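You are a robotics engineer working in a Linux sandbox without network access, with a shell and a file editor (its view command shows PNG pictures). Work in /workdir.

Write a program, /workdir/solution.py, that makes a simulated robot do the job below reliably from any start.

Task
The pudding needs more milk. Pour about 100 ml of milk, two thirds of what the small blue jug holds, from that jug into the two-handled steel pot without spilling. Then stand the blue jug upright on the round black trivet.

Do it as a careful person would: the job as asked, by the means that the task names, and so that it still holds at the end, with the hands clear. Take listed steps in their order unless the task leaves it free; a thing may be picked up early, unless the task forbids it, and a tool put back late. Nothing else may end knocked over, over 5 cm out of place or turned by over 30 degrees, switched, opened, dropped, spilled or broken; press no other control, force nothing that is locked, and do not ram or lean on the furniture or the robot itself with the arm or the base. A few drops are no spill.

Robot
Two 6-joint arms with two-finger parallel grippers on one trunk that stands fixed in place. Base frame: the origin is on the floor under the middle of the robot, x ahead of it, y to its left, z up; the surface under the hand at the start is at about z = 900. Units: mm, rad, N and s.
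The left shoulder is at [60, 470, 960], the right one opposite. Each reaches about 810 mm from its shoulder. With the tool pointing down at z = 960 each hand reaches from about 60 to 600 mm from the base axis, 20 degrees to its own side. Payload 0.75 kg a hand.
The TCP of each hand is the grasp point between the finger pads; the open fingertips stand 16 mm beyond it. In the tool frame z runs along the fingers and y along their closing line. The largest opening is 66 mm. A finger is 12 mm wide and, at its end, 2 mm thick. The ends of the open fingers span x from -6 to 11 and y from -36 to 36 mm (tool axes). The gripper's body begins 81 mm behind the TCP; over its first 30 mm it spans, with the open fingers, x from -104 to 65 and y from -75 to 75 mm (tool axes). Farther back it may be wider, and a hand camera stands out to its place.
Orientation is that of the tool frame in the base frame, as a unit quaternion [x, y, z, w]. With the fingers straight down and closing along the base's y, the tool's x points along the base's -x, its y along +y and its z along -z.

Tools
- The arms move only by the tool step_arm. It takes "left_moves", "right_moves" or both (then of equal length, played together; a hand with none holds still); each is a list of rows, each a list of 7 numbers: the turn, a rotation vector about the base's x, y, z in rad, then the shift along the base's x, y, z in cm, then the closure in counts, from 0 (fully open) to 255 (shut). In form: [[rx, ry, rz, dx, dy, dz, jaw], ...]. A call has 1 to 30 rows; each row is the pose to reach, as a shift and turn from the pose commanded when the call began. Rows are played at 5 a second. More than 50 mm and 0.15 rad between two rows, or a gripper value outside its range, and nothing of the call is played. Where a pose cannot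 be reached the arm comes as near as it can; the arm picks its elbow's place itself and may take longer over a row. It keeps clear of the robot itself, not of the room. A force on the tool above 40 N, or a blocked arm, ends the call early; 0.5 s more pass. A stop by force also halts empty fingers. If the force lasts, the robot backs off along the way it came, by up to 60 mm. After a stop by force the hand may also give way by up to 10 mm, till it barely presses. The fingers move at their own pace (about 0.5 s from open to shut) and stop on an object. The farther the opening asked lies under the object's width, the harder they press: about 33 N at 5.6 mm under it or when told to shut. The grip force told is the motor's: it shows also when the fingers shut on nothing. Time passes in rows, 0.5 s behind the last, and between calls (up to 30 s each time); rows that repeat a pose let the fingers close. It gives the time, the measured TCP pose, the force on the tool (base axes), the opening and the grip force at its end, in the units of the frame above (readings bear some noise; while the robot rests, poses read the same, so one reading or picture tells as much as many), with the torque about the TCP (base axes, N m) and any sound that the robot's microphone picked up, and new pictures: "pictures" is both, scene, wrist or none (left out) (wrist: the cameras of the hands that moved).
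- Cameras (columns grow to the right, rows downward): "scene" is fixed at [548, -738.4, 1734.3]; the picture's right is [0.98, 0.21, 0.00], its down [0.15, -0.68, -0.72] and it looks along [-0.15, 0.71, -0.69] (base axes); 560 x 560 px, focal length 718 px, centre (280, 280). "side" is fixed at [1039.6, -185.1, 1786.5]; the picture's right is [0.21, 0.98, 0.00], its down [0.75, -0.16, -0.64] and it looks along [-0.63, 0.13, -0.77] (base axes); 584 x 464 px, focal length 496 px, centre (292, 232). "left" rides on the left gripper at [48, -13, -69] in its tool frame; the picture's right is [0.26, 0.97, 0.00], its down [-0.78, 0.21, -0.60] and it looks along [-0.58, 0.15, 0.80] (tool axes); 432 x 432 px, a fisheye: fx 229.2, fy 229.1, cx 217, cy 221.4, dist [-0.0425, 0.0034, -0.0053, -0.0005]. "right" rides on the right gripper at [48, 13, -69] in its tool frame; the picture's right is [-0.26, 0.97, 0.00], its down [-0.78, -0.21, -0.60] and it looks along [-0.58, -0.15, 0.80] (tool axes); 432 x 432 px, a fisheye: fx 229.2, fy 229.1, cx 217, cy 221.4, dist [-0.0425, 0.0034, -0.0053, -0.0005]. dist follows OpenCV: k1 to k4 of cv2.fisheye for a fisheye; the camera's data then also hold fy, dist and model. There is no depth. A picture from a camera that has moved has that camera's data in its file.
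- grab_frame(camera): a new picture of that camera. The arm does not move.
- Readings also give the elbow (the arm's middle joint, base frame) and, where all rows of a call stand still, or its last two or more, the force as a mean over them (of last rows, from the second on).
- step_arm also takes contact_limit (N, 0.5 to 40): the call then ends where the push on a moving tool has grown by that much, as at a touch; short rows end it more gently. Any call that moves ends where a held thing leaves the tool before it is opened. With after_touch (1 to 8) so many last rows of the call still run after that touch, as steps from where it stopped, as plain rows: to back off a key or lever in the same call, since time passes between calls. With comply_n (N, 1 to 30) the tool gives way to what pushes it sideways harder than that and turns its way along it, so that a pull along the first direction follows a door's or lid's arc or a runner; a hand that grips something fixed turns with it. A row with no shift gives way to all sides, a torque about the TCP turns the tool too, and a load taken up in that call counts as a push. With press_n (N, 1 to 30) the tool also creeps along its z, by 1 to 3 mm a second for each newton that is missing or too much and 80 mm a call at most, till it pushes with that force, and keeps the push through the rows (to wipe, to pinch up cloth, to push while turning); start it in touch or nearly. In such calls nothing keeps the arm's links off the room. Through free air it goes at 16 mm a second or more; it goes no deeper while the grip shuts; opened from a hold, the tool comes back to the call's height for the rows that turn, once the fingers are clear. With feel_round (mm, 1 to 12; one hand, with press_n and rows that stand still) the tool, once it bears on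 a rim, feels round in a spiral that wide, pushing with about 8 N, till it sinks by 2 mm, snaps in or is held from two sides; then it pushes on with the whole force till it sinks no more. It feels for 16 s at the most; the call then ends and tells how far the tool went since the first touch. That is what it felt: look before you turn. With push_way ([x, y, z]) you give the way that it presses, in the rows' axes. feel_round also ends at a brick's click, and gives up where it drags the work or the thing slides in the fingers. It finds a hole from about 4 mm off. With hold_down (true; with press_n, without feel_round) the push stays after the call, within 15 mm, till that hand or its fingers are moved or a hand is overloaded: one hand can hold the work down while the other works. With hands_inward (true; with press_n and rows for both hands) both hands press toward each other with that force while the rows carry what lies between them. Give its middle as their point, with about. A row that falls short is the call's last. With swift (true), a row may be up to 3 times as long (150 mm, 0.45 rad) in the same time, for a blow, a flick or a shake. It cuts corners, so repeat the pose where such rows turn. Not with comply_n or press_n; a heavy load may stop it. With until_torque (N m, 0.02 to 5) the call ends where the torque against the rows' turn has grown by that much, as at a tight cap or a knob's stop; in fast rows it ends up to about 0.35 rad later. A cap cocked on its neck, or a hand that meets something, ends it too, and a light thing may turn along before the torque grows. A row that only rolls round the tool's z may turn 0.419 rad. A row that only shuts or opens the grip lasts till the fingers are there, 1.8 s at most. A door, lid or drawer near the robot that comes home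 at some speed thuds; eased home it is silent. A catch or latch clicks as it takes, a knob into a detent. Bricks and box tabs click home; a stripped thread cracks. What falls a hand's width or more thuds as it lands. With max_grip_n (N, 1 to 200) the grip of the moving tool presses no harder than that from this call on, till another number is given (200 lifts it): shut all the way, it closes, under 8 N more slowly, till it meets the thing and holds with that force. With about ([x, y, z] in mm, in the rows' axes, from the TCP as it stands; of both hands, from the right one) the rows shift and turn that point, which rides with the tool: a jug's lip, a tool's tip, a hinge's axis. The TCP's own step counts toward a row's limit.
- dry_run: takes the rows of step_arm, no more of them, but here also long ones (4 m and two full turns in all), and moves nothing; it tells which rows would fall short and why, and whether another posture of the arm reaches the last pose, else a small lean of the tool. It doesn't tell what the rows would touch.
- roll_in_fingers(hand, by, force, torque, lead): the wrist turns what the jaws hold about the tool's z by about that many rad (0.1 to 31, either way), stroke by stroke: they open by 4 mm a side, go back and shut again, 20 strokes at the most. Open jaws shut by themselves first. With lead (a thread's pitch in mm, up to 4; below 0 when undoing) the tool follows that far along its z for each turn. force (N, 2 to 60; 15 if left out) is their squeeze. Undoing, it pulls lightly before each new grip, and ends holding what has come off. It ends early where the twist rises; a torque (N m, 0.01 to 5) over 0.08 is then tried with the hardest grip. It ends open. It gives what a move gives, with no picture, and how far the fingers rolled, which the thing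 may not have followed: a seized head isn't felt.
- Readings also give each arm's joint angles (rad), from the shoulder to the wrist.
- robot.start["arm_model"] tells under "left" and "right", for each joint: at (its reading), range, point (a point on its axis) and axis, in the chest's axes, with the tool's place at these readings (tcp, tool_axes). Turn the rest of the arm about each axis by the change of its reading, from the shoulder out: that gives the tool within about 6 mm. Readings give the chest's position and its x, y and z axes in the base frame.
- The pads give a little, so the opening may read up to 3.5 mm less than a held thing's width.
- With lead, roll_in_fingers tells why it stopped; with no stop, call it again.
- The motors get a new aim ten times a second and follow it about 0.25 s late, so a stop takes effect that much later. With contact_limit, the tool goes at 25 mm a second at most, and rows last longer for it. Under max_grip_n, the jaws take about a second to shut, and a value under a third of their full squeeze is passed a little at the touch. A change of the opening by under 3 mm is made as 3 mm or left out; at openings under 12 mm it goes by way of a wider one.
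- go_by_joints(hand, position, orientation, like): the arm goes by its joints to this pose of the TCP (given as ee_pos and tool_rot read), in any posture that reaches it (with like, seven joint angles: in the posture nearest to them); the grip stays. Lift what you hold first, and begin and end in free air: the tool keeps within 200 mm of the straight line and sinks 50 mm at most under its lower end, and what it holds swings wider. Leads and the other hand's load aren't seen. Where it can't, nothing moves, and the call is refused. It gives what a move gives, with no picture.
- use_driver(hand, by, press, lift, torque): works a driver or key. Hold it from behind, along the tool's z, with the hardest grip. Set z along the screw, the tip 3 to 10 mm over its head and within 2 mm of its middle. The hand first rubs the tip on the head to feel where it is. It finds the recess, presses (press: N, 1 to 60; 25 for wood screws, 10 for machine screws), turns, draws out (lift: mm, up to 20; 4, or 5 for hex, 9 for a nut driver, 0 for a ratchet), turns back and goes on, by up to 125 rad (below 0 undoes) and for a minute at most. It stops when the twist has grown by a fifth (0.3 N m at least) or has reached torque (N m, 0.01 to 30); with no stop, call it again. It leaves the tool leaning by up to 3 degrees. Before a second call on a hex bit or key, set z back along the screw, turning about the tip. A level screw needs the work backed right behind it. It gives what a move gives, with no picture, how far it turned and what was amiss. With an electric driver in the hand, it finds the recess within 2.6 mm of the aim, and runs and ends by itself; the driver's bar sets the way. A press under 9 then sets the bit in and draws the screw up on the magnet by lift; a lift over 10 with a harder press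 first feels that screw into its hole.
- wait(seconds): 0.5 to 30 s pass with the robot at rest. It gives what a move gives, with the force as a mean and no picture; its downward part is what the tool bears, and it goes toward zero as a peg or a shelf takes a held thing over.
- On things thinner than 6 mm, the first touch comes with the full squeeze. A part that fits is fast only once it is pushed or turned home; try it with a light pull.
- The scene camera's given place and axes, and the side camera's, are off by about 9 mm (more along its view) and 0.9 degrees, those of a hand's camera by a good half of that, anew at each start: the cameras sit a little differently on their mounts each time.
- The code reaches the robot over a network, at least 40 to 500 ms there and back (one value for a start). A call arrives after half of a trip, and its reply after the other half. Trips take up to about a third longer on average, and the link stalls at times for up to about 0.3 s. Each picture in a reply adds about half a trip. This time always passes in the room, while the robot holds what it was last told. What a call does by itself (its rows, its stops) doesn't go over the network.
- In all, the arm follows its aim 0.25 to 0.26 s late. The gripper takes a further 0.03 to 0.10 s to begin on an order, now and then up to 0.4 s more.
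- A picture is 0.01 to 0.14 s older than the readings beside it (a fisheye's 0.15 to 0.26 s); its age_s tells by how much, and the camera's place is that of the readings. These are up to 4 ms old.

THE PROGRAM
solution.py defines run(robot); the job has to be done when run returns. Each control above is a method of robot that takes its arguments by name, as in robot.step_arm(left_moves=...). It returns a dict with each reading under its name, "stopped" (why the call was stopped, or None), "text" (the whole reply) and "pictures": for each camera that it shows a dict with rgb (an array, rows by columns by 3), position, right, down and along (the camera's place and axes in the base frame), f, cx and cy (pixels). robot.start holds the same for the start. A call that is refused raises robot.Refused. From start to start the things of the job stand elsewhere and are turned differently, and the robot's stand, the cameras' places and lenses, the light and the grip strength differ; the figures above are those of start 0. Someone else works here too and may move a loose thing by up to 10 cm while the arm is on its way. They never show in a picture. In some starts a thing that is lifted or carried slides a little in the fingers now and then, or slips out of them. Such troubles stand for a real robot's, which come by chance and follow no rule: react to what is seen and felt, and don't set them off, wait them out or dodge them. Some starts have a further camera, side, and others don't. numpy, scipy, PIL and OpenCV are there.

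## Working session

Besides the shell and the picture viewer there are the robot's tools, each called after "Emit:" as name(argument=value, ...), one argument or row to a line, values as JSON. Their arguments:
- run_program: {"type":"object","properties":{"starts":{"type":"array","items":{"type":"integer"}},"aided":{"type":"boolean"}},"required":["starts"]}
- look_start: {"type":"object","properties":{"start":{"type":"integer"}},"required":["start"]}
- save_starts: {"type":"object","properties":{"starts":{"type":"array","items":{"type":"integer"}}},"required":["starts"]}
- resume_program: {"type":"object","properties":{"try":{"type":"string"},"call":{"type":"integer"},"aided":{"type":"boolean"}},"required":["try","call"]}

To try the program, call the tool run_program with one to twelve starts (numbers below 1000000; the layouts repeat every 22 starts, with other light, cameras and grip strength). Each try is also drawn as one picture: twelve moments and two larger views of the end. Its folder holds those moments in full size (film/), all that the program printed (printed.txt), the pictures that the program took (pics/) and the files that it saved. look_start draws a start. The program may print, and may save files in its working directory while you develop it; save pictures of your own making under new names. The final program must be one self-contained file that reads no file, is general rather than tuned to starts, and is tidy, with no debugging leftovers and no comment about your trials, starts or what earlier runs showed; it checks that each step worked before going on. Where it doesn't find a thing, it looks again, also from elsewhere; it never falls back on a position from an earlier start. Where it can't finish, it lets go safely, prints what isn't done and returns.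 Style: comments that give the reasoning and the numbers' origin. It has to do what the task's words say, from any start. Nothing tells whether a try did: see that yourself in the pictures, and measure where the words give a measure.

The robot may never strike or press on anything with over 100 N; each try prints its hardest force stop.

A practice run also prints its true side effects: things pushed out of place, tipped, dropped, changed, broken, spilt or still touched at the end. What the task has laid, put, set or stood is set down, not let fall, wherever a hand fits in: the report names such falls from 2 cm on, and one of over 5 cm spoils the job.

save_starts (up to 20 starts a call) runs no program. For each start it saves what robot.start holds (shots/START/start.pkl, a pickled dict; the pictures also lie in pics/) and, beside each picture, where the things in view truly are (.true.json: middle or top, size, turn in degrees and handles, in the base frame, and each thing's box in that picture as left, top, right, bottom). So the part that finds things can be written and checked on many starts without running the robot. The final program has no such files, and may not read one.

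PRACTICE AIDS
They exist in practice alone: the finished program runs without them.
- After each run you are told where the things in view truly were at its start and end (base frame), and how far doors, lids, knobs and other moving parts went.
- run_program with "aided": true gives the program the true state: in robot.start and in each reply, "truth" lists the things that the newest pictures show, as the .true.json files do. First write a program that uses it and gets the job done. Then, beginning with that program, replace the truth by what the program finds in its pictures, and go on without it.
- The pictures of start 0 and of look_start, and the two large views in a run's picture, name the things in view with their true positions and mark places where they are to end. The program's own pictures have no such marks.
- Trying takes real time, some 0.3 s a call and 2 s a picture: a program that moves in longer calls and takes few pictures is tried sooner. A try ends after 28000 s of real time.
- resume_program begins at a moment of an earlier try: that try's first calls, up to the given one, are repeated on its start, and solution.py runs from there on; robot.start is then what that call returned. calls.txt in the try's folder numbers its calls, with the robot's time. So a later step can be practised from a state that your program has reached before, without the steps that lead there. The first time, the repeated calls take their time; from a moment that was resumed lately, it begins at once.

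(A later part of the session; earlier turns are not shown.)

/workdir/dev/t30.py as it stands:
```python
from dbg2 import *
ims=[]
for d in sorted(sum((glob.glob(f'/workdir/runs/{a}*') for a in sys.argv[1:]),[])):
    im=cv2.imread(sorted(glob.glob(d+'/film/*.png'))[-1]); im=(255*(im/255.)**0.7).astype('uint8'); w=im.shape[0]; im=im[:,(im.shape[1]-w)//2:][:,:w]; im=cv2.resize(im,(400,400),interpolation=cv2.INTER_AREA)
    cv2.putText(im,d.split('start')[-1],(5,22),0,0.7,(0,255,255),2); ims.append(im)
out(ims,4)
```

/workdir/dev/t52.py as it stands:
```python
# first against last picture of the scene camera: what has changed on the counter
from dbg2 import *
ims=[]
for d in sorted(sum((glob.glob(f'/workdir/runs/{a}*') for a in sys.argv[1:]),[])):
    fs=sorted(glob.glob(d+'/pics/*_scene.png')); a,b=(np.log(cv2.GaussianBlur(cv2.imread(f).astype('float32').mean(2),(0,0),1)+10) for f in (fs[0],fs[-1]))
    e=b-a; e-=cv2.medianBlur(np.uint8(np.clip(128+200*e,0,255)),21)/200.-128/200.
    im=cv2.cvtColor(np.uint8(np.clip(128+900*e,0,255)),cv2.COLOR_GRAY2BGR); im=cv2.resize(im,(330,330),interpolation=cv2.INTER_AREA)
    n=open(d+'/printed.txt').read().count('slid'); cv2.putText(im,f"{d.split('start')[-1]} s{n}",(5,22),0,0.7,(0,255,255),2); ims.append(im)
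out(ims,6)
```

View /workdir/dev/out.png

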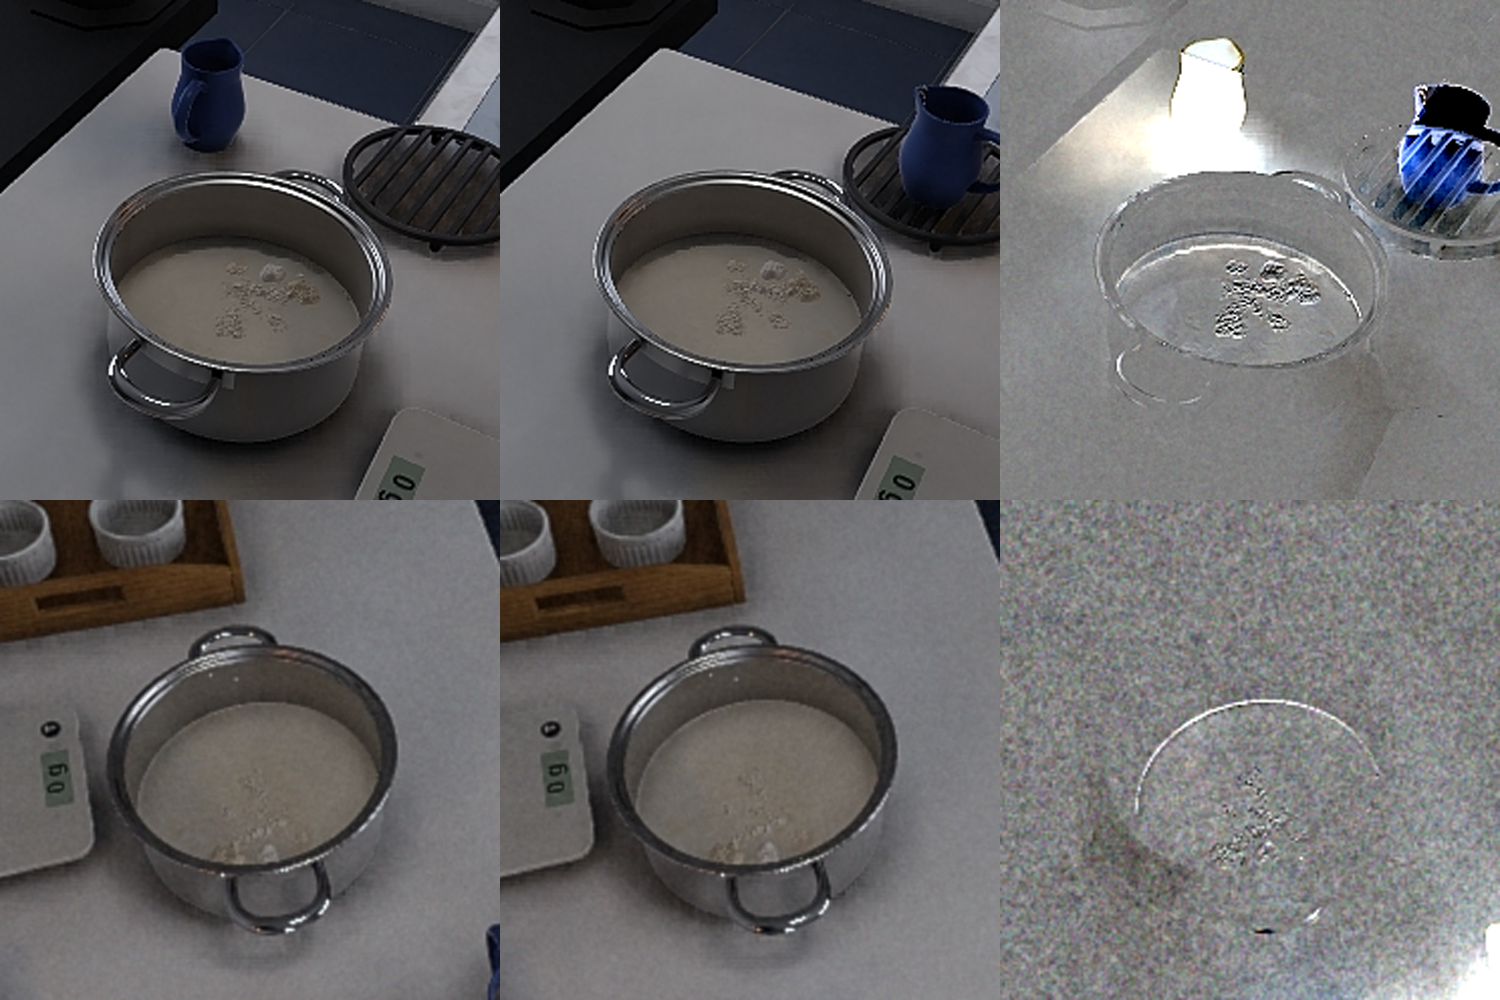

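Emit:
run_program(
  starts=[244,245,246,247,248,249,250,251,252,253,254,255],
)

```text
start 244: the program ran to its end; ended at 233 s after 150 calls; force stops 0; side effects: none; picture: runs/046_start244/film.png
truly, at the start (base frame, mm): milk jug middle [345.0, -11.0, 950.0], turned 92.0 degrees; steel pot middle [530.0, -120.0, 951.0], turned -90.0 degrees; trivet top [561.0, 206.0, 918.0], turned 91.0 degrees; ramekin middle [597.0, -445.0, 932.0], turned -90.0 degrees; ramekin middle [597.0, -575.0, 932.0], turned -53.0 degrees; front right knob middle [643.0, 517.0, 921.0], turned to 0.0 degrees (shut 0.0, open 160.0); oven temperature dial middle [535.0, 431.0, 808.0], turned to 0.0 degrees (shut 0.0, open 260.0); back right knob middle [643.0, 570.0, 921.0], turned to 0.0 degrees (shut 0.0, open 160.0); back left knob middle [643.0, 623.0, 921.0], turned to 0.0 degrees (shut 0.0, open 160.0); ramekin middle [597.0, -705.0, 932.0], turned -16.0 degrees; trivet middle [561.0, 206.0, 909.0], turned 91.0 degrees
truly, at the end (base frame, mm): milk jug middle [552.0, 196.0, 968.0], turned 120.0 degrees; steel pot middle [530.0, -120.0, 951.0], turned -90.0 degrees; trivet top [561.0, 206.0, 918.0], turned 91.0 degrees; ramekin middle [597.0, -445.0, 932.0], turned -90.0 degrees; ramekin middle [597.0, -575.0, 932.0], turned -53.0 degrees; front right knob middle [643.0, 517.0, 921.0], turned to 0.0 degrees (shut 0.0, open 160.0); oven temperature dial middle [535.0, 431.0, 808.0], turned to 0.0 degrees (shut 0.0, open 260.0); back right knob middle [643.0, 570.0, 921.0], turned to 0.0 degrees (shut 0.0, open 160.0)
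truly, parts that move: front right knob turns from 0 (shut) to 160 (open) degrees: 0 at the start, 0 to 0 on the way, 0 at the end; oven temperature dial turns from 0 (shut) to 260 (open) degrees: 0 at the start, 0 to 0 on the way, 0 at the end; back right knob turns from 0 (shut) to 160 (open) degrees: 0 at the start, 0 to 0 on the way, 0 at the end; back left knob turns from 0 (shut) to 160 (open) degrees: 0 at the start, 0 to 0 on the way, 0 at the end; top baking drawer unit drawer slides from 0 (shut) to 470 (open) mm: 0 at the start, 0 to 0 on the way, 0 at the end; kitchen scale tare button slides from 0 (shut) to 2 (open) mm: -0 at the start, -0 to -0 on the way, -0 at the end; second baking drawer unit drawer slides from 0 (shut) to 470 (open) mm: 0 at the start, 0 to 0 on the way, 0 at the end; front left knob turns from 0 (shut) to 160 (open) degrees: 0 at the start, 0 to 0 on the way, 0 at the end
Done: about 95 of 100 ml are poured.
Done: the jug stands upright on the trivet.

start 245: the program ran to its end; ended at 266 s after 190 calls; force stops 0; side effects: none; picture: runs/046_start245/film.png
truly, at the start (base frame, mm): milk jug middle [287.0, 252.0, 950.0], turned 76.0 degrees; steel pot middle [524.0, -60.0, 951.0], turned 94.0 degrees; trivet top [550.0, 282.0, 918.0], turned 115.0 degrees; ramekin middle [597.0, -475.0, 932.0], turned -53.0 degrees; ramekin middle [597.0, -345.0, 932.0], turned -90.0 degrees; ramekin middle [597.0, -605.0, 932.0], turned -16.0 degrees; trivet middle [550.0, 282.0, 909.0], turned 115.0 degrees; wooden tray middle [662.0, -475.0, 931.0], turned -90.0 degrees
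truly, at the end (base frame, mm): milk jug middle [554.0, 277.0, 968.0], turned 89.0 degrees; steel pot middle [524.0, -60.0, 951.0], turned 94.0 degrees; trivet top [550.0, 282.0, 918.0], turned 115.0 degrees; ramekin middle [597.0, -475.0, 932.0], turned -53.0 degrees; trivet middle [550.0, 282.0, 909.0], turned 115.0 degrees; ramekin middle [597.0, -345.0, 932.0], turned -90.0 degrees; ramekin middle [597.0, -605.0, 932.0], turned -16.0 degrees; front right knob middle [643.0, 617.0, 921.0], turned to 0.0 degrees (shut 0.0, open 160.0); wooden tray middle [662.0, -475.0, 931.0], turned -90.0 degrees
truly, parts that move: top baking drawer unit drawer slides from 0 (shut) to 470 (open) mm: 0 at the start, 0 to 0 on the way, 0 at the end; oven temperature dial turns from 0 (shut) to 260 (open) degrees: 0 at the start, 0 to 0 on the way, 0 at the end; front right knob turns from 0 (shut) to 160 (open) degrees: 0 at the start, 0 to 0 on the way, 0 at the end; second baking drawer unit drawer slides from 0 (shut) to 470 (open) mm: 0 at the start, 0 to 0 on the way, 0 at the end; kitchen scale tare button slides from 0 (shut) to 2 (open) mm: -0 at the start, -0 to -0 on the way, -0 at the end; back right knob turns from 0 (shut) to 160 (open) degrees: 0 at the start, 0 to 0 on the way, 0 at the end
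Done: about 103 of 100 ml are poured.
Done: the jug stands upright on the trivet.

start 246: the program ran to its end; ended at 316 s after 212 calls; force stops 0; side effects: none; picture: runs/046_start246/film.png
truly, at the start (base frame, mm): milk jug middle [322.0, 145.0, 950.0], turned -103.0 degrees; steel pot middle [530.0, -70.0, 951.0], turned -90.0 degrees; trivet top [560.0, 246.0, 918.0], turned -158.0 degrees; ramekin middle [597.0, -525.0, 932.0], turned -53.0 degrees; ramekin middle [597.0, -395.0, 932.0], turned -90.0 degrees; trivet middle [560.0, 246.0, 909.0], turned -158.0 degrees; ramekin middle [597.0, -655.0, 932.0], turned -16.0 degrees; wooden tray middle [662.0, -525.0, 931.0], turned -90.0 degrees
truly, at the end (base frame, mm): milk jug middle [555.0, 236.0, 968.0], turned 118.0 degrees; steel pot middle [530.0, -70.0, 951.0], turned -90.0 degrees; trivet top [560.0, 246.0, 918.0], turned -158.0 degrees; ramekin middle [597.0, -525.0, 932.0], turned -53.0 degrees; ramekin middle [597.0, -395.0, 932.0], turned -90.0 degrees; trivet middle [560.0, 246.0, 909.0], turned -158.0 degrees; ramekin middle [597.0, -655.0, 932.0], turned -16.0 degrees; oven temperature dial middle [535.0, 481.0, 808.0], turned to 0.0 degrees (shut 0.0, open 260.0); front right knob middle [643.0, 567.0, 921.0], turned to 0.0 degrees (shut 0.0, open 160.0)
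truly, parts that move: top baking drawer unit drawer slides from 0 (shut) to 470 (open) mm: 0 at the start, 0 to 0 on the way, 0 at the end; oven temperature dial turns from 0 (shut) to 260 (open) degrees: 0 at the start, 0 to 0 on the way, 0 at the end; front right knob turns from 0 (shut) to 160 (open) degrees: 0 at the start, 0 to 0 on the way, 0 at the end; back right knob turns from 0 (shut) to 160 (open) degrees: 0 at the start, 0 to 0 on the way, 0 at the end; second baking drawer unit drawer slides from 0 (shut) to 470 (open) mm: 0 at the start, 0 to 0 on the way, 0 at the end; kitchen scale tare button slides from 0 (shut) to 2 (open) mm: -0 at the start, -0 to -0 on the way, -0 at the end; back left knob turns from 0 (shut) to 160 (open) degrees: 0 at the start, 0 to 0 on the way, 0 at the end; front left knob turns from 0 (shut) to 160 (open) degrees: 0 at the start, 0 to 0 on the way, 0 at the end
Done: about 104 of 100 ml are poured.
Done: the jug stands upright on the trivet.

start 247: the program ran to its end; ended at 210 s after 96 calls; force stops 0; side effects: none; picture: runs/046_start247/film.png
truly, at the start (base frame, mm): milk jug middle [436.0, 242.0, 950.0], turned -88.0 degrees; steel pot middle [517.0, -31.0, 951.0], turned -81.0 degrees; trivet top [594.0, 324.0, 918.0], turned -78.0 degrees; ramekin middle [597.0, -475.0, 932.0], turned -53.0 degrees; ramekin middle [597.0, -345.0, 932.0], turned -90.0 degrees; ramekin middle [597.0, -605.0, 932.0], turned -16.0 degrees; trivet middle [594.0, 324.0, 909.0], turned -78.0 degrees; wooden tray middle [662.0, -475.0, 931.0], turned -90.0 degrees
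truly, at the end (base frame, mm): milk jug middle [616.0, 296.0, 968.0], turned -21.0 degrees; steel pot middle [517.0, -31.0, 951.0], turned -81.0 degrees; ramekin middle [597.0, -475.0, 932.0], turned -53.0 degrees; ramekin middle [597.0, -345.0, 932.0], turned -90.0 degrees; ramekin middle [597.0, -605.0, 932.0], turned -16.0 degrees; trivet middle [594.0, 324.0, 909.0], turned -78.0 degrees; oven temperature dial middle [535.0, 531.0, 808.0], turned to 0.0 degrees (shut 0.0, open 260.0); front right knob middle [643.0, 617.0, 921.0], turned to 0.0 degrees (shut 0.0, open 160.0); wooden tray middle [662.0, -475.0, 931.0], turned -90.0 degrees
truly, parts that move: top baking drawer unit drawer slides from 0 (shut) to 470 (open) mm: 0 at the start, 0 to 0 on the way, 0 at the end; oven temperature dial turns from 0 (shut) to 260 (open) degrees: 0 at the start, 0 to 0 on the way, 0 at the end; front right knob turns from 0 (shut) to 160 (open) degrees: 0 at the start, 0 to 0 on the way, 0 at the end; second baking drawer unit drawer slides from 0 (shut) to 470 (open) mm: 0 at the start, 0 to 0 on the way, 0 at the end; kitchen scale tare button slides from 0 (shut) to 2 (open) mm: -0 at the start, -0 to -0 on the way, -0 at the end; back right knob turns from 0 (shut) to 160 (open) degrees: 0 at the start, 0 to 0 on the way, 0 at the end; back left knob turns from 0 (shut) to 160 (open) degrees: 0 at the start, 0 to 0 on the way, 0 at the end; front left knob turns from 0 (shut) to 160 (open) degrees: 0 at the start, 0 to 0 on the way, 0 at the end
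Done: about 100 of 100 ml are poured.
Done: the jug stands upright on the trivet.

start 248: the program ran to its end; ended at 424 s after 214 calls; force stops 0; side effects: none; picture: runs/046_start248/film.png
truly, at the start (base frame, mm): milk jug middle [294.0, 162.0, 950.0], turned -118.0 degrees; steel pot middle [530.0, -70.0, 951.0], turned -90.0 degrees; trivet top [619.0, 235.0, 918.0], turned 104.0 degrees; ramekin middle [597.0, -525.0, 932.0], turned -53.0 degrees; ramekin middle [597.0, -395.0, 932.0], turned -90.0 degrees; ramekin middle [597.0, -655.0, 932.0], turned -16.0 degrees; wooden tray middle [662.0, -525.0, 931.0], turned -90.0 degrees; trivet middle [619.0, 235.0, 909.0], turned 104.0 degrees
truly, at the end (base frame, mm): milk jug middle [611.0, 245.0, 968.0], turned -3.0 degrees; steel pot middle [530.0, -70.0, 951.0], turned -90.0 degrees; trivet top [619.0, 235.0, 918.0], turned 104.0 degrees; ramekin middle [597.0, -525.0, 932.0], turned -53.0 degrees; ramekin middle [597.0, -395.0, 932.0], turned -90.0 degrees; ramekin middle [597.0, -655.0, 932.0], turned -16.0 degrees; front right knob middle [643.0, 567.0, 921.0], turned to 0.0 degrees (shut 0.0, open 160.0); back right knob middle [643.0, 620.0, 921.0], turned to 0.0 degrees (shut 0.0, open 160.0)
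truly, parts that move: top baking drawer unit drawer slides from 0 (shut) to 470 (open) mm: 0 at the start, 0 to 0 on the way, 0 at the end; oven temperature dial turns from 0 (shut) to 260 (open) degrees: 0 at the start, 0 to 0 on the way, 0 at the end; front right knob turns from 0 (shut) to 160 (open) degrees: 0 at the start, 0 to 0 on the way, 0 at the end; back right knob turns from 0 (shut) to 160 (open) degrees: 0 at the start, 0 to 0 on the way, 0 at the end; second baking drawer unit drawer slides from 0 (shut) to 470 (open) mm: 0 at the start, 0 to 0 on the way, 0 at the end; kitchen scale tare button slides from 0 (shut) to 2 (open) mm: -0 at the start, -0 to -0 on the way, -0 at the end; back left knob turns from 0 (shut) to 160 (open) degrees: 0 at the start, 0 to 0 on the way, 0 at the end; front left knob turns from 0 (shut) to 160 (open) degrees: 0 at the start, 0 to 0 on the way, 0 at the end
Done: about 96 of 100 ml are poured.
Done: the jug stands upright on the trivet.

start 249: the program ran to its end; ended at 386 s after 260 calls; force stops 0; side effects: none; picture: runs/046_start249/film.png
truly, at the start (base frame, mm): milk jug middle [445.0, 123.0, 950.0], turned -103.0 degrees; steel pot middle [580.0, -120.0, 951.0], turned -90.0 degrees; trivet top [665.0, 193.0, 918.0], turned -87.0 degrees; ramekin middle [647.0, -445.0, 932.0], turned -90.0 degrees; ramekin middle [647.0, -575.0, 932.0], turned -53.0 degrees
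truly, at the end (base frame, mm): milk jug middle [655.0, 190.0, 968.0], turned -22.0 degrees; steel pot middle [580.0, -120.0, 951.0], turned -90.0 degrees; trivet top [665.0, 193.0, 918.0], turned -87.0 degrees; ramekin middle [647.0, -445.0, 932.0], turned -90.0 degrees; ramekin middle [647.0, -575.0, 932.0], turned -53.0 degrees
truly, parts that move: top baking drawer unit drawer slides from 0 (shut) to 470 (open) mm: 0 at the start, 0 to 0 on the way, 0 at the end; oven temperature dial turns from 0 (shut) to 260 (open) degrees: 0 at the start, 0 to 0 on the way, 0 at the end; second baking drawer unit drawer slides from 0 (shut) to 470 (open) mm: 0 at the start, 0 to 0 on the way, 0 at the end; front right knob turns from 0 (shut) to 160 (open) degrees: 0 at the start, 0 to 0 on the way, 0 at the end; kitchen scale tare button slides from 0 (shut) to 2 (open) mm: -0 at the start, -0 to -0 on the way, -0 at the end; back right knob turns from 0 (shut) to 160 (open) degrees: 0 at the start, 0 to 0 on the way, 0 at the end; back left knob turns from 0 (shut) to 160 (open) degrees: 0 at the start, 0 to 0 on the way, 0 at the end; front left knob turns from 0 (shut) to 160 (open) degrees: 0 at the start, 0 to 0 on the way, 0 at the end
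Done: about 97 of 100 ml are poured.
Done: the jug stands upright on the trivet.

start 250: the program ran to its end; ended at 345 s after 270 calls; force stops 0; side effects: none; picture: runs/046_start250/film.png
truly, at the start (base frame, mm): milk jug middle [295.0, -27.0, 950.0], turned 177.0 degrees; steel pot middle [530.0, -120.0, 951.0], turned -90.0 degrees; trivet top [550.0, 195.0, 918.0], turned 18.0 degrees; ramekin middle [597.0, -445.0, 932.0], turned -90.0 degrees; ramekin middle [597.0, -575.0, 932.0], turned -53.0 degrees; front right knob middle [643.0, 517.0, 921.0], turned to 0.0 degrees (shut 0.0, open 160.0); oven temperature dial middle [535.0, 431.0, 808.0], turned to 0.0 degrees (shut 0.0, open 260.0); back right knob middle [643.0, 570.0, 921.0], turned to 0.0 degrees (shut 0.0, open 160.0); ramekin middle [597.0, -705.0, 932.0], turned -16.0 degrees; back left knob middle [643.0, 623.0, 921.0], turned to 0.0 degrees (shut 0.0, open 160.0); trivet middle [550.0, 195.0, 909.0], turned 18.0 degrees; wooden tray middle [662.0, -575.0, 931.0], turned -90.0 degrees
truly, at the end (base frame, mm): milk jug middle [564.0, 193.0, 968.0], turned -13.0 degrees; steel pot middle [530.0, -120.0, 951.0], turned -90.0 degrees; ramekin middle [597.0, -445.0, 932.0], turned -90.0 degrees; ramekin middle [597.0, -575.0, 932.0], turned -53.0 degrees; oven temperature dial middle [535.0, 431.0, 808.0], turned to 0.0 degrees (shut 0.0, open 260.0)
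truly, parts that move: front right knob turns from 0 (shut) to 160 (open) degrees: 0 at the start, 0 to 0 on the way, 0 at the end; oven temperature dial turns from 0 (shut) to 260 (open) degrees: 0 at the start, 0 to 0 on the way, 0 at the end; back right knob turns from 0 (shut) to 160 (open) degrees: 0 at the start, 0 to 0 on the way, 0 at the end; back left knob turns from 0 (shut) to 160 (open) degrees: 0 at the start, 0 to 0 on the way, 0 at the end; top baking drawer unit drawer slides from 0 (shut) to 470 (open) mm: 0 at the start, 0 to 0 on the way, 0 at the end; kitchen scale tare button slides from 0 (shut) to 2 (open) mm: -0 at the start, -0 to -0 on the way, -0 at the end; second baking drawer unit drawer slides from 0 (shut) to 470 (open) mm: 0 at the start, 0 to 0 on the way, 0 at the end; front left knob turns from 0 (shut) to 160 (open) degrees: 0 at the start, 0 to 0 on the way, 0 at the end
The jug has slid in the fingers and needs a new grip.
The jug has slid in the fingers and needs a new grip.
Done: about 101 of 100 ml are poured.
Done: the jug stands upright on the trivet.

start 251: the program ran to its end; ended at 174 s after 108 calls; force stops 0; side effects: none; picture: runs/046_start251/film.png
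truly, at the start (base frame, mm): milk jug middle [415.0, 203.0, 950.0], turned -129.0 degrees; steel pot middle [528.0, -51.0, 951.0], turned -90.0 degrees; trivet top [619.0, 268.0, 918.0], turned 6.0 degrees; ramekin middle [597.0, -525.0, 932.0], turned -53.0 degrees; ramekin middle [597.0, -395.0, 932.0], turned -90.0 degrees; ramekin middle [597.0, -655.0, 932.0], turned -16.0 degrees; wooden tray middle [662.0, -525.0, 931.0], turned -90.0 degrees; trivet middle [619.0, 268.0, 909.0], turned 6.0 degrees
truly, at the end (base frame, mm): milk jug middle [625.0, 223.0, 968.0], turned -42.0 degrees; steel pot middle [528.0, -51.0, 951.0], turned -90.0 degrees; trivet top [619.0, 268.0, 918.0], turned 6.0 degrees; ramekin middle [597.0, -525.0, 932.0], turned -53.0 degrees; ramekin middle [597.0, -395.0, 932.0], turned -90.0 degrees; ramekin middle [597.0, -655.0, 932.0], turned -16.0 degrees; oven temperature dial middle [535.0, 481.0, 808.0], turned to 0.0 degrees (shut 0.0, open 260.0); front right knob middle [643.0, 567.0, 921.0], turned to 0.0 degrees (shut 0.0, open 160.0); back right knob middle [643.0, 620.0, 921.0], turned to 0.0 degrees (shut 0.0, open 160.0); wooden tray middle [662.0, -525.0, 931.0], turned -90.0 degrees
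truly, parts that move: top baking drawer unit drawer slides from 0 (shut) to 470 (open) mm: 0 at the start, 0 to 0 on the way, 0 at the end; oven temperature dial turns from 0 (shut) to 260 (open) degrees: 0 at the start, 0 to 0 on the way, 0 at the end; front right knob turns from 0 (shut) to 160 (open) degrees: 0 at the start, 0 to 0 on the way, 0 at the end; back right knob turns from 0 (shut) to 160 (open) degrees: 0 at the start, 0 to 0 on the way, 0 at the end; back left knob turns from 0 (shut) to 160 (open) degrees: 0 at the start, 0 to 0 on the way, 0 at the end; second baking drawer unit drawer slides from 0 (shut) to 470 (open) mm: 0 at the start, 0 to 0 on the way, 0 at the end; kitchen scale tare button slides from 0 (shut) to 2 (open) mm: -0 at the start, -0 to -0 on the way, -0 at the end
Done: about 92 of 100 ml are poured.
Done: the jug stands upright on the trivet.

start 252: the program ran to its end; ended at 161 s after 97 calls; force stops 0; side effects: none; picture: runs/046_start252/film.png
truly, at the start (base frame, mm): milk jug middle [340.0, 128.0, 950.0], turned -122.0 degrees; steel pot middle [530.0, -20.0, 951.0], turned -90.0 degrees; trivet top [578.0, 297.0, 918.0], turned -59.0 degrees; ramekin middle [597.0, -475.0, 932.0], turned -53.0 degrees; ramekin middle [597.0, -345.0, 932.0], turned -90.0 degrees; ramekin middle [597.0, -605.0, 932.0], turned -16.0 degrees; trivet middle [578.0, 297.0, 909.0], turned -59.0 degrees; wooden tray middle [662.0, -475.0, 931.0], turned -90.0 degrees
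truly, at the end (base frame, mm): milk jug middle [601.0, 271.0, 968.0], turned -22.0 degrees; steel pot middle [530.0, -20.0, 951.0], turned -90.0 degrees; ramekin middle [597.0, -475.0, 932.0], turned -53.0 degrees; ramekin middle [597.0, -345.0, 932.0], turned -90.0 degrees; ramekin middle [597.0, -605.0, 932.0], turned -16.0 degrees; trivet middle [578.0, 297.0, 909.0], turned -59.0 degrees; oven temperature dial middle [535.0, 531.0, 808.0], turned to 0.0 degrees (shut 0.0, open 260.0); front right knob middle [643.0, 617.0, 921.0], turned to 0.0 degrees (shut 0.0, open 160.0); wooden tray middle [662.0, -475.0, 931.0], turned -90.0 degrees
truly, parts that move: top baking drawer unit drawer slides from 0 (shut) to 470 (open) mm: 0 at the start, 0 to 0 on the way, 0 at the end; front right knob turns from 0 (shut) to 160 (open) degrees: 0 at the start, 0 to 0 on the way, 0 at the end; second baking drawer unit drawer slides from 0 (shut) to 470 (open) mm: 0 at the start, 0 to 0 on the way, 0 at the end; kitchen scale tare button slides from 0 (shut) to 2 (open) mm: -0 at the start, -0 to -0 on the way, -0 at the end; oven temperature dial turns from 0 (shut) to 260 (open) degrees: 0 at the start, 0 to 0 on the way, 0 at the end; back right knob turns from 0 (shut) to 160 (open) degrees: 0 at the start, 0 to 0 on the way, 0 at the end; back left knob turns from 0 (shut) to 160 (open) degrees: 0 at the start, 0 to 0 on the way, 0 at the end
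Done: about 95 of 100 ml are poured.
Done: the jug stands upright on the trivet.

start 253: the program ran to its end; ended at 298 s after 205 calls; force stops 0; side effects: none; picture: runs/046_start253/film.png
truly, at the start (base frame, mm): milk jug middle [299.0, 29.0, 950.0], turned -82.0 degrees; steel pot middle [528.0, -118.0, 951.0], turned 95.0 degrees; trivet top [544.0, 201.0, 918.0], turned -12.0 degrees; ramekin middle [597.0, -525.0, 932.0], turned -53.0 degrees; trivet middle [544.0, 201.0, 909.0], turned -12.0 degrees; ramekin middle [597.0, -395.0, 932.0], turned -90.0 degrees; ramekin middle [597.0, -655.0, 932.0], turned -16.0 degrees; wooden tray middle [662.0, -525.0, 931.0], turned -90.0 degrees
truly, at the end (base frame, mm): milk jug middle [554.0, 201.0, 968.0], turned -8.0 degrees; steel pot middle [528.0, -118.0, 951.0], turned 95.0 degrees; ramekin middle [597.0, -525.0, 932.0], turned -53.0 degrees; ramekin middle [597.0, -395.0, 932.0], turned -90.0 degrees; ramekin middle [597.0, -655.0, 932.0], turned -16.0 degrees; oven temperature dial middle [535.0, 481.0, 808.0], turned to 0.0 degrees (shut 0.0, open 260.0); front right knob middle [643.0, 567.0, 921.0], turned to 0.0 degrees (shut 0.0, open 160.0); wooden tray middle [662.0, -525.0, 931.0], turned -90.0 degrees; trivet middle [544.0, 201.0, 909.0], turned -12.0 degrees
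truly, parts that move: top baking drawer unit drawer slides from 0 (shut) to 470 (open) mm: 0 at the start, 0 to 0 on the way, 0 at the end; oven temperature dial turns from 0 (shut) to 260 (open) degrees: 0 at the start, 0 to 0 on the way, 0 at the end; front right knob turns from 0 (shut) to 160 (open) degrees: 0 at the start, 0 to 0 on the way, 0 at the end; back right knob turns from 0 (shut) to 160 (open) degrees: 0 at the start, 0 to 0 on the way, 0 at the end; second baking drawer unit drawer slides from 0 (shut) to 470 (open) mm: 0 at the start, 0 to 0 on the way, 0 at the end; kitchen scale tare button slides from 0 (shut) to 2 (open) mm: -0 at the start, -0 to -0 on the way, -0 at the end; back left knob turns from 0 (shut) to 160 (open) degrees: 0 at the start, 0 to 0 on the way, 0 at the end
Done: about 104 of 100 ml are poured.
Done: the jug stands upright on the trivet.

start 254: the program ran to its end; ended at 338 s after 208 calls; force stops 0; side effects: none; picture: runs/046_start254/film.png
truly, at the start (base frame, mm): milk jug middle [377.0, 150.0, 950.0], turned -86.0 degrees; steel pot middle [532.0, -85.0, 951.0], turned 89.0 degrees; trivet top [605.0, 209.0, 918.0], turned -94.0 degrees; ramekin middle [597.0, -445.0, 932.0], turned -90.0 degrees; ramekin middle [597.0, -575.0, 932.0], turned -53.0 degrees; trivet middle [605.0, 209.0, 909.0], turned -94.0 degrees; ramekin middle [597.0, -705.0, 932.0], turned -16.0 degrees; wooden tray middle [662.0, -575.0, 931.0], turned -90.0 degrees
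truly, at the end (base frame, mm): milk jug middle [599.0, 218.0, 968.0], turned -8.0 degrees; steel pot middle [532.0, -85.0, 951.0], turned 89.0 degrees; trivet top [605.0, 209.0, 918.0], turned -94.0 degrees; ramekin middle [597.0, -445.0, 932.0], turned -90.0 degrees; ramekin middle [597.0, -575.0, 932.0], turned -53.0 degrees; front right knob middle [643.0, 517.0, 921.0], turned to 0.0 degrees (shut 0.0, open 160.0); back right knob middle [643.0, 570.0, 921.0], turned to 0.0 degrees (shut 0.0, open 160.0); oven temperature dial middle [535.0, 431.0, 808.0], turned to 0.0 degrees (shut 0.0, open 260.0); back left knob middle [643.0, 623.0, 921.0], turned to 0.0 degrees (shut 0.0, open 160.0)
truly, parts that move: oven temperature dial turns from 0 (shut) to 260 (open) degrees: 0 at the start, 0 to 0 on the way, 0 at the end; top baking drawer unit drawer slides from 0 (shut) to 470 (open) mm: 0 at the start, 0 to 0 on the way, 0 at the end; front right knob turns from 0 (shut) to 160 (open) degrees: 0 at the start, 0 to 0 on the way, 0 at the end; back right knob turns from 0 (shut) to 160 (open) degrees: 0 at the start, 0 to 0 on the way, 0 at the end; back left knob turns from 0 (shut) to 160 (open) degrees: 0 at the start, 0 to 0 on the way, 0 at the end; second baking drawer unit drawer slides from 0 (shut) to 470 (open) mm: 0 at the start, 0 to 0 on the way, 0 at the end; kitchen scale tare button slides from 0 (shut) to 2 (open) mm: -0 at the start, -0 to -0 on the way, -0 at the end; front left knob turns from 0 (shut) to 160 (open) degrees: 0 at the start, 0 to 0 on the way, 0 at the end
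Done: about 99 of 100 ml are poured.
Done: the jug stands upright on the trivet.

start 255: the program ran to its end; ended at 339 s after 203 calls; force stops 0; side effects: none; picture: runs/046_start255/film.png
truly, at the start (base frame, mm): milk jug middle [404.0, 173.0, 950.0], turned -144.0 degrees; steel pot middle [580.0, -70.0, 951.0], turned -90.0 degrees; trivet top [642.0, 197.0, 918.0], turned -94.0 degrees; ramekin middle [647.0, -525.0, 932.0], turned -53.0 degrees; ramekin middle [647.0, -395.0, 932.0], turned -90.0 degrees
truly, at the end (base frame, mm): milk jug middle [634.0, 189.0, 968.0], turned -23.0 degrees; steel pot middle [580.0, -70.0, 951.0], turned -90.0 degrees; trivet top [642.0, 197.0, 918.0], turned -94.0 degrees; ramekin middle [647.0, -525.0, 932.0], turned -53.0 degrees; ramekin middle [647.0, -395.0, 932.0], turned -90.0 degrees
truly, parts that move: top baking drawer unit drawer slides from 0 (shut) to 470 (open) mm: 0 at the start, 0 to 0 on the way, 0 at the end; oven temperature dial turns from 0 (shut) to 260 (open) degrees: 0 at the start, 0 to 0 on the way, 0 at the end; second baking drawer unit drawer slides from 0 (shut) to 470 (open) mm: 0 at the start, 0 to 0 on the way, 0 at the end; kitchen scale tare button slides from 0 (shut) to 2 (open) mm: -0 at the start, -0 to -0 on the way, -0 at the end; front right knob turns from 0 (shut) to 160 (open) degrees: 0 at the start, 0 to 0 on the way, 0 at the end; back right knob turns from 0 (shut) to 160 (open) degrees: 0 at the start, 0 to 0 on the way, 0 at the end; back left knob turns from 0 (shut) to 160 (open) degrees: 0 at the start, 0 to 0 on the way, 0 at the end
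Done: about 95 of 100 ml are poured.
Done: the jug stands upright on the trivet.
```

```bash
cd /workdir/dev; python t30.py 046; cp out.png end046.png; python t29.py 046; cp out.png milk046.png; python t52.py 046; cp out.png diff046.png; md5sum ../solution.py final_v6.py ../runs/046_start255/solution.py; grep -c slid ../runs/04[56]*/printed.txt | grep -v ':0'; grep -nE "open\(|pickle|truth|import |sys\.|imwrite|[Ss]tart [0-9]|trial|earlier run" ../solution.py; python -m pyflakes ../solution.py 2>&1 | head
```

```text
046_start244 [('004', 147), ('112', 52)]
046_start245 [('003', None), ('006', 151), ('016', 150), ('156', 48)]
046_start246 [('003', 149), ('177', 45)]
046_start247 [('003', 149), ('105', None), ('109', 50)]
046_start248 [('003', 151), ('176', 54), ('181', None)]
046_start249 [('003', 150), ('074', 148), ('231', 53), ('236', None), ('281', None)]
046_start250 [('004', 147), ('063', 146), ('163', 47), ('205', None), ('243', 58), ('289', None)]
046_start251 [('003', 154), ('112', None), ('116', 61), ('118', 62)]
046_start252 [('003', 151), ('108', 56)]
046_start253 [('003', 151), ('067', 149), ('167', 47)]
046_start254 [('003', 148), ('169', 49)]
046_start255 [('003', 151), ('170', 56), ('176', None), ('224', None)]
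8f9abe056b7135471033b6e7c5e2f574  ../solution.py
8f9abe056b7135471033b6e7c5e2f574  final_v6.py
8f9abe056b7135471033b6e7c5e2f574  ../runs/046_start255/solution.py
../runs/045_start232/printed.txt:3
../runs/045_start234/printed.txt:1
../runs/045_start240/printed.txt:1
../runs/045_start242/printed.txt:2
../runs/045_start243/printed.txt:1
../runs/046_start250/printed.txt:2
12:import copy
13:import itertools
14:from collections import namedtuple
16:import cv2
17:import numpy as np
18:from scipy.interpolate import CubicSpline
19:from scipy.ndimage import map_coordinates
20:from scipy.spatial.transform import Rotation
python3.13: No module named pyflakes
```

View /workdir/dev/end046.png

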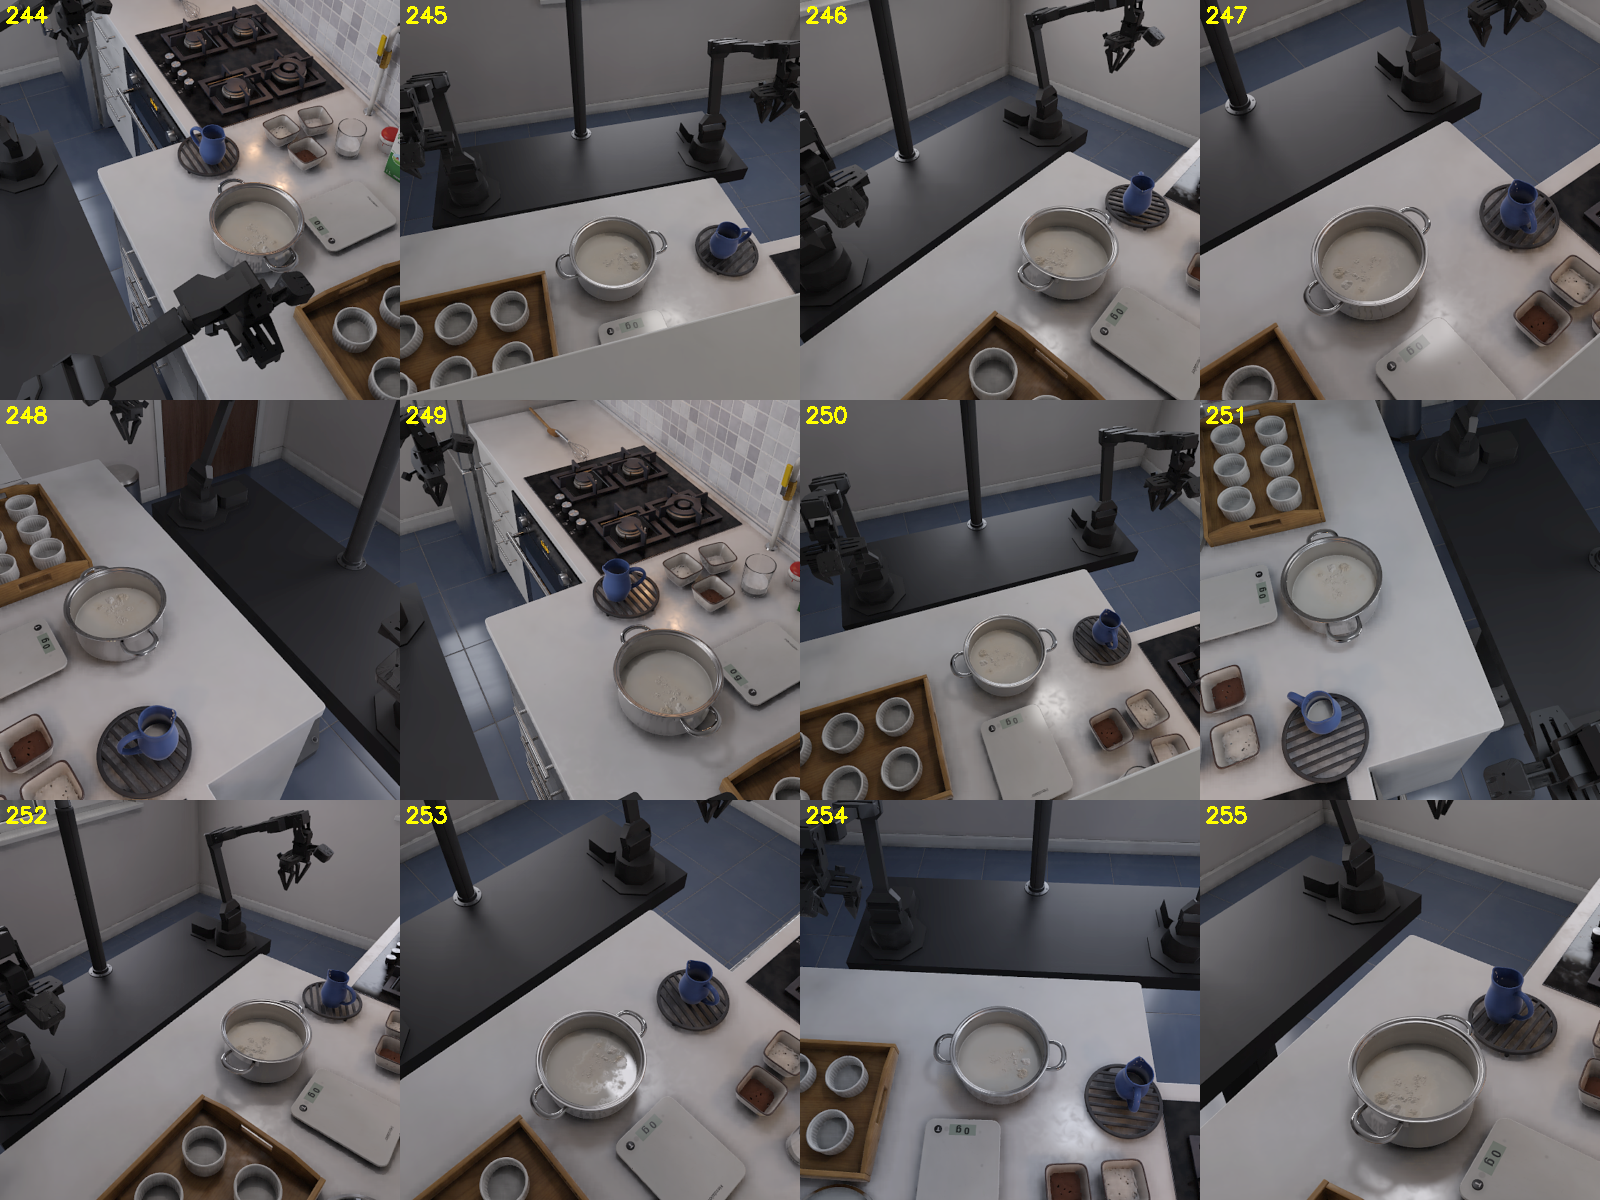

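View /workdir/dev/milk046.png

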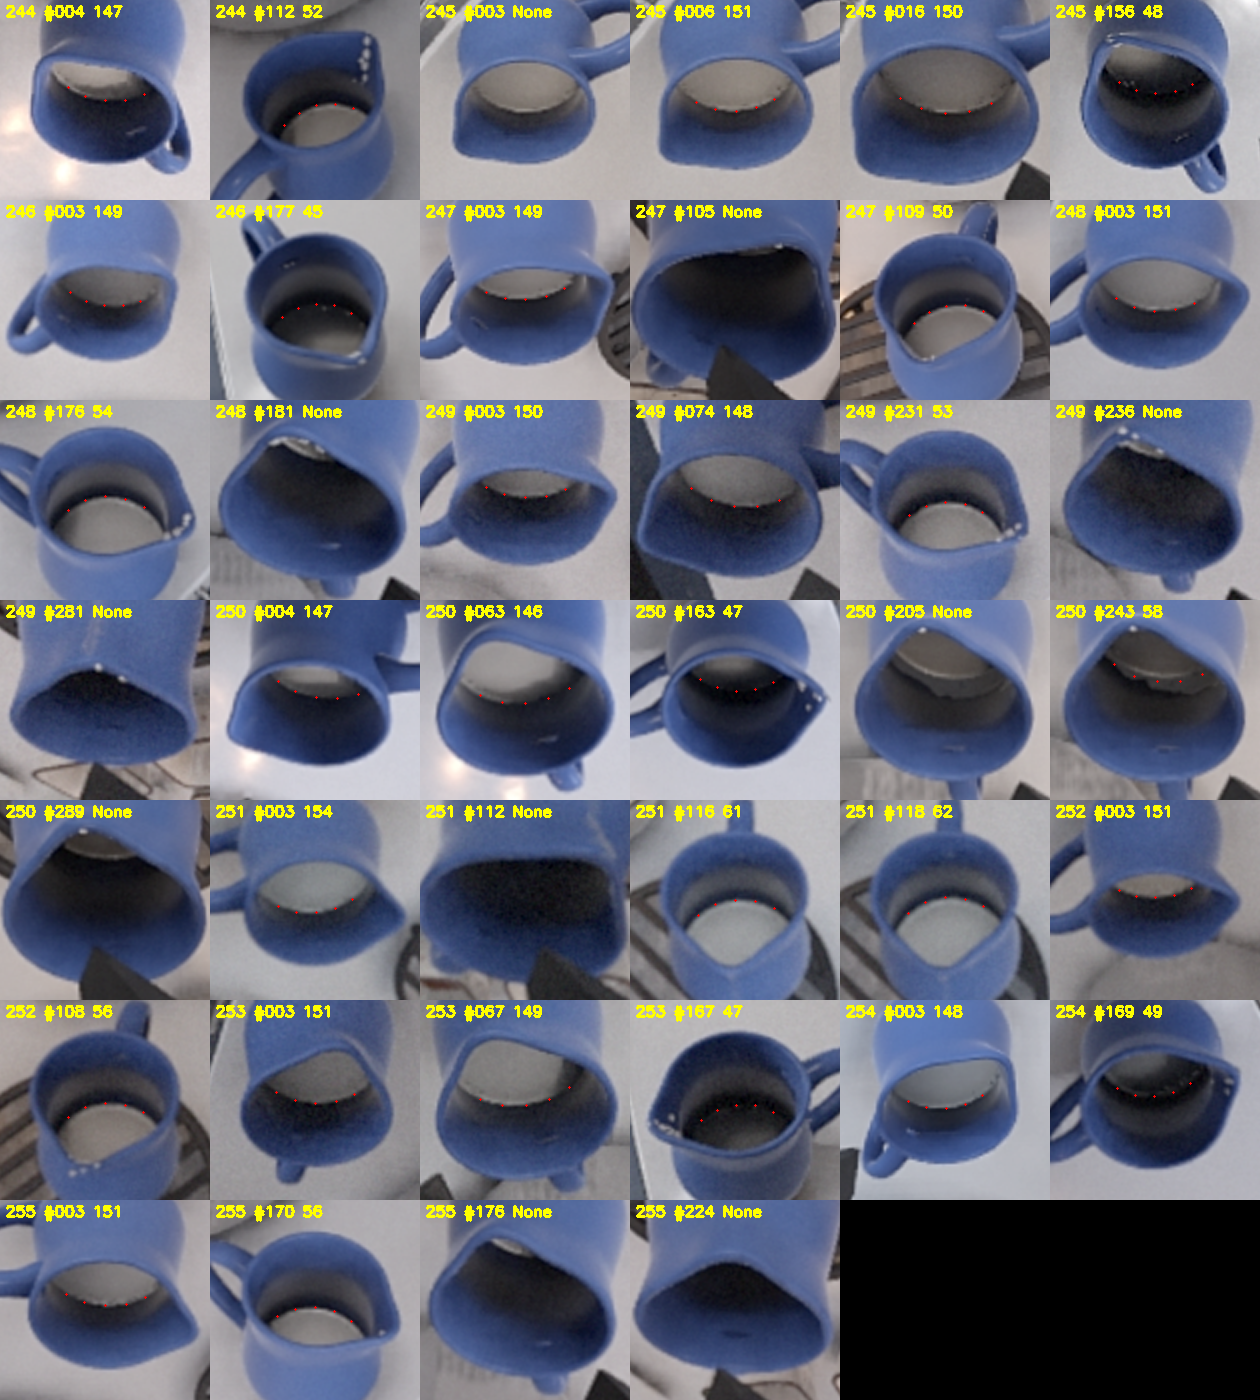

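View /workdir/dev/diff046.png

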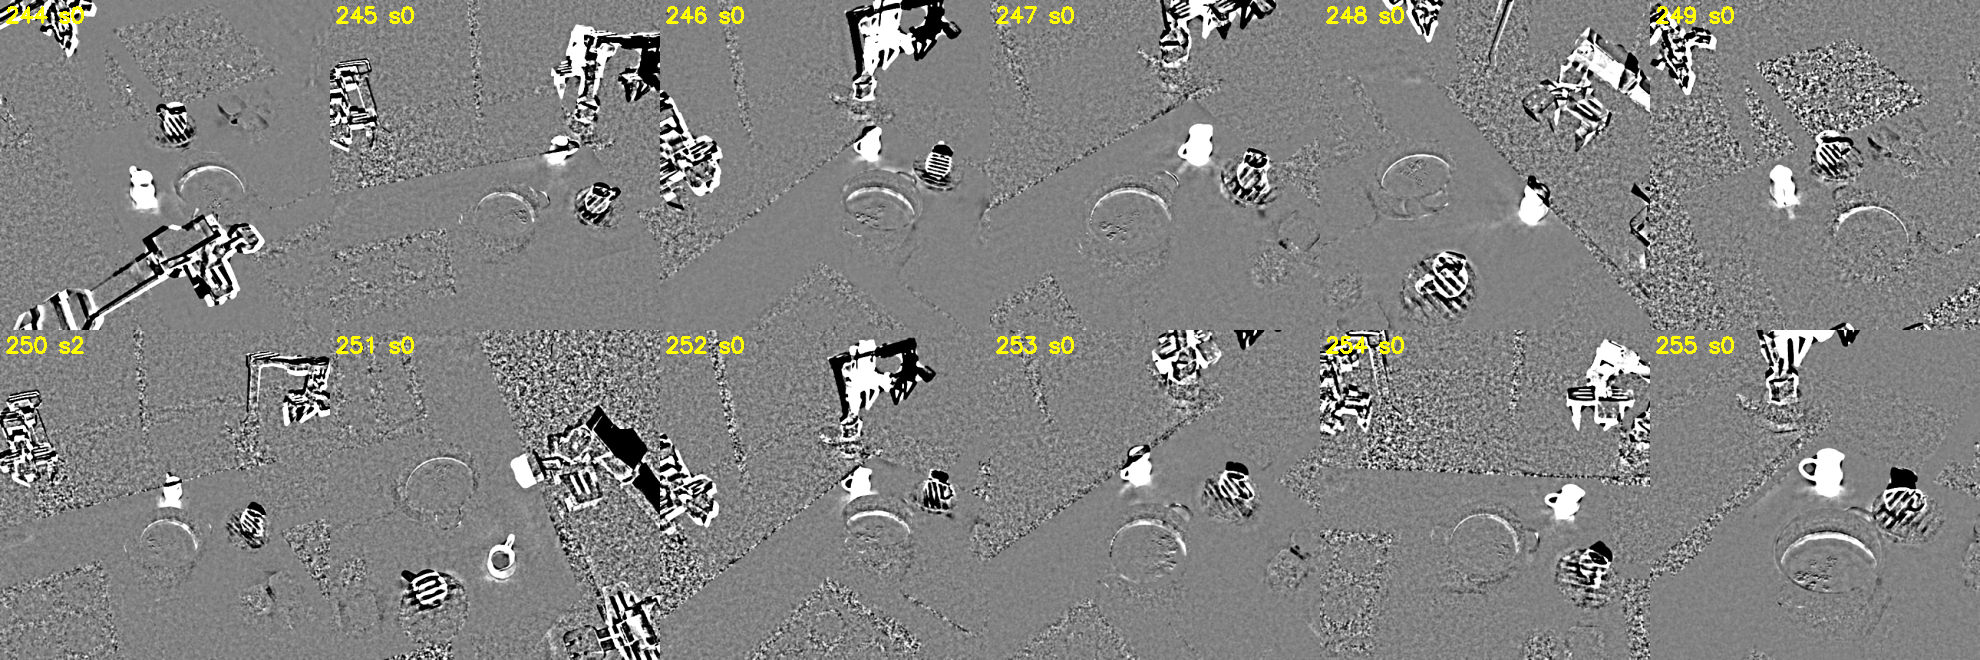

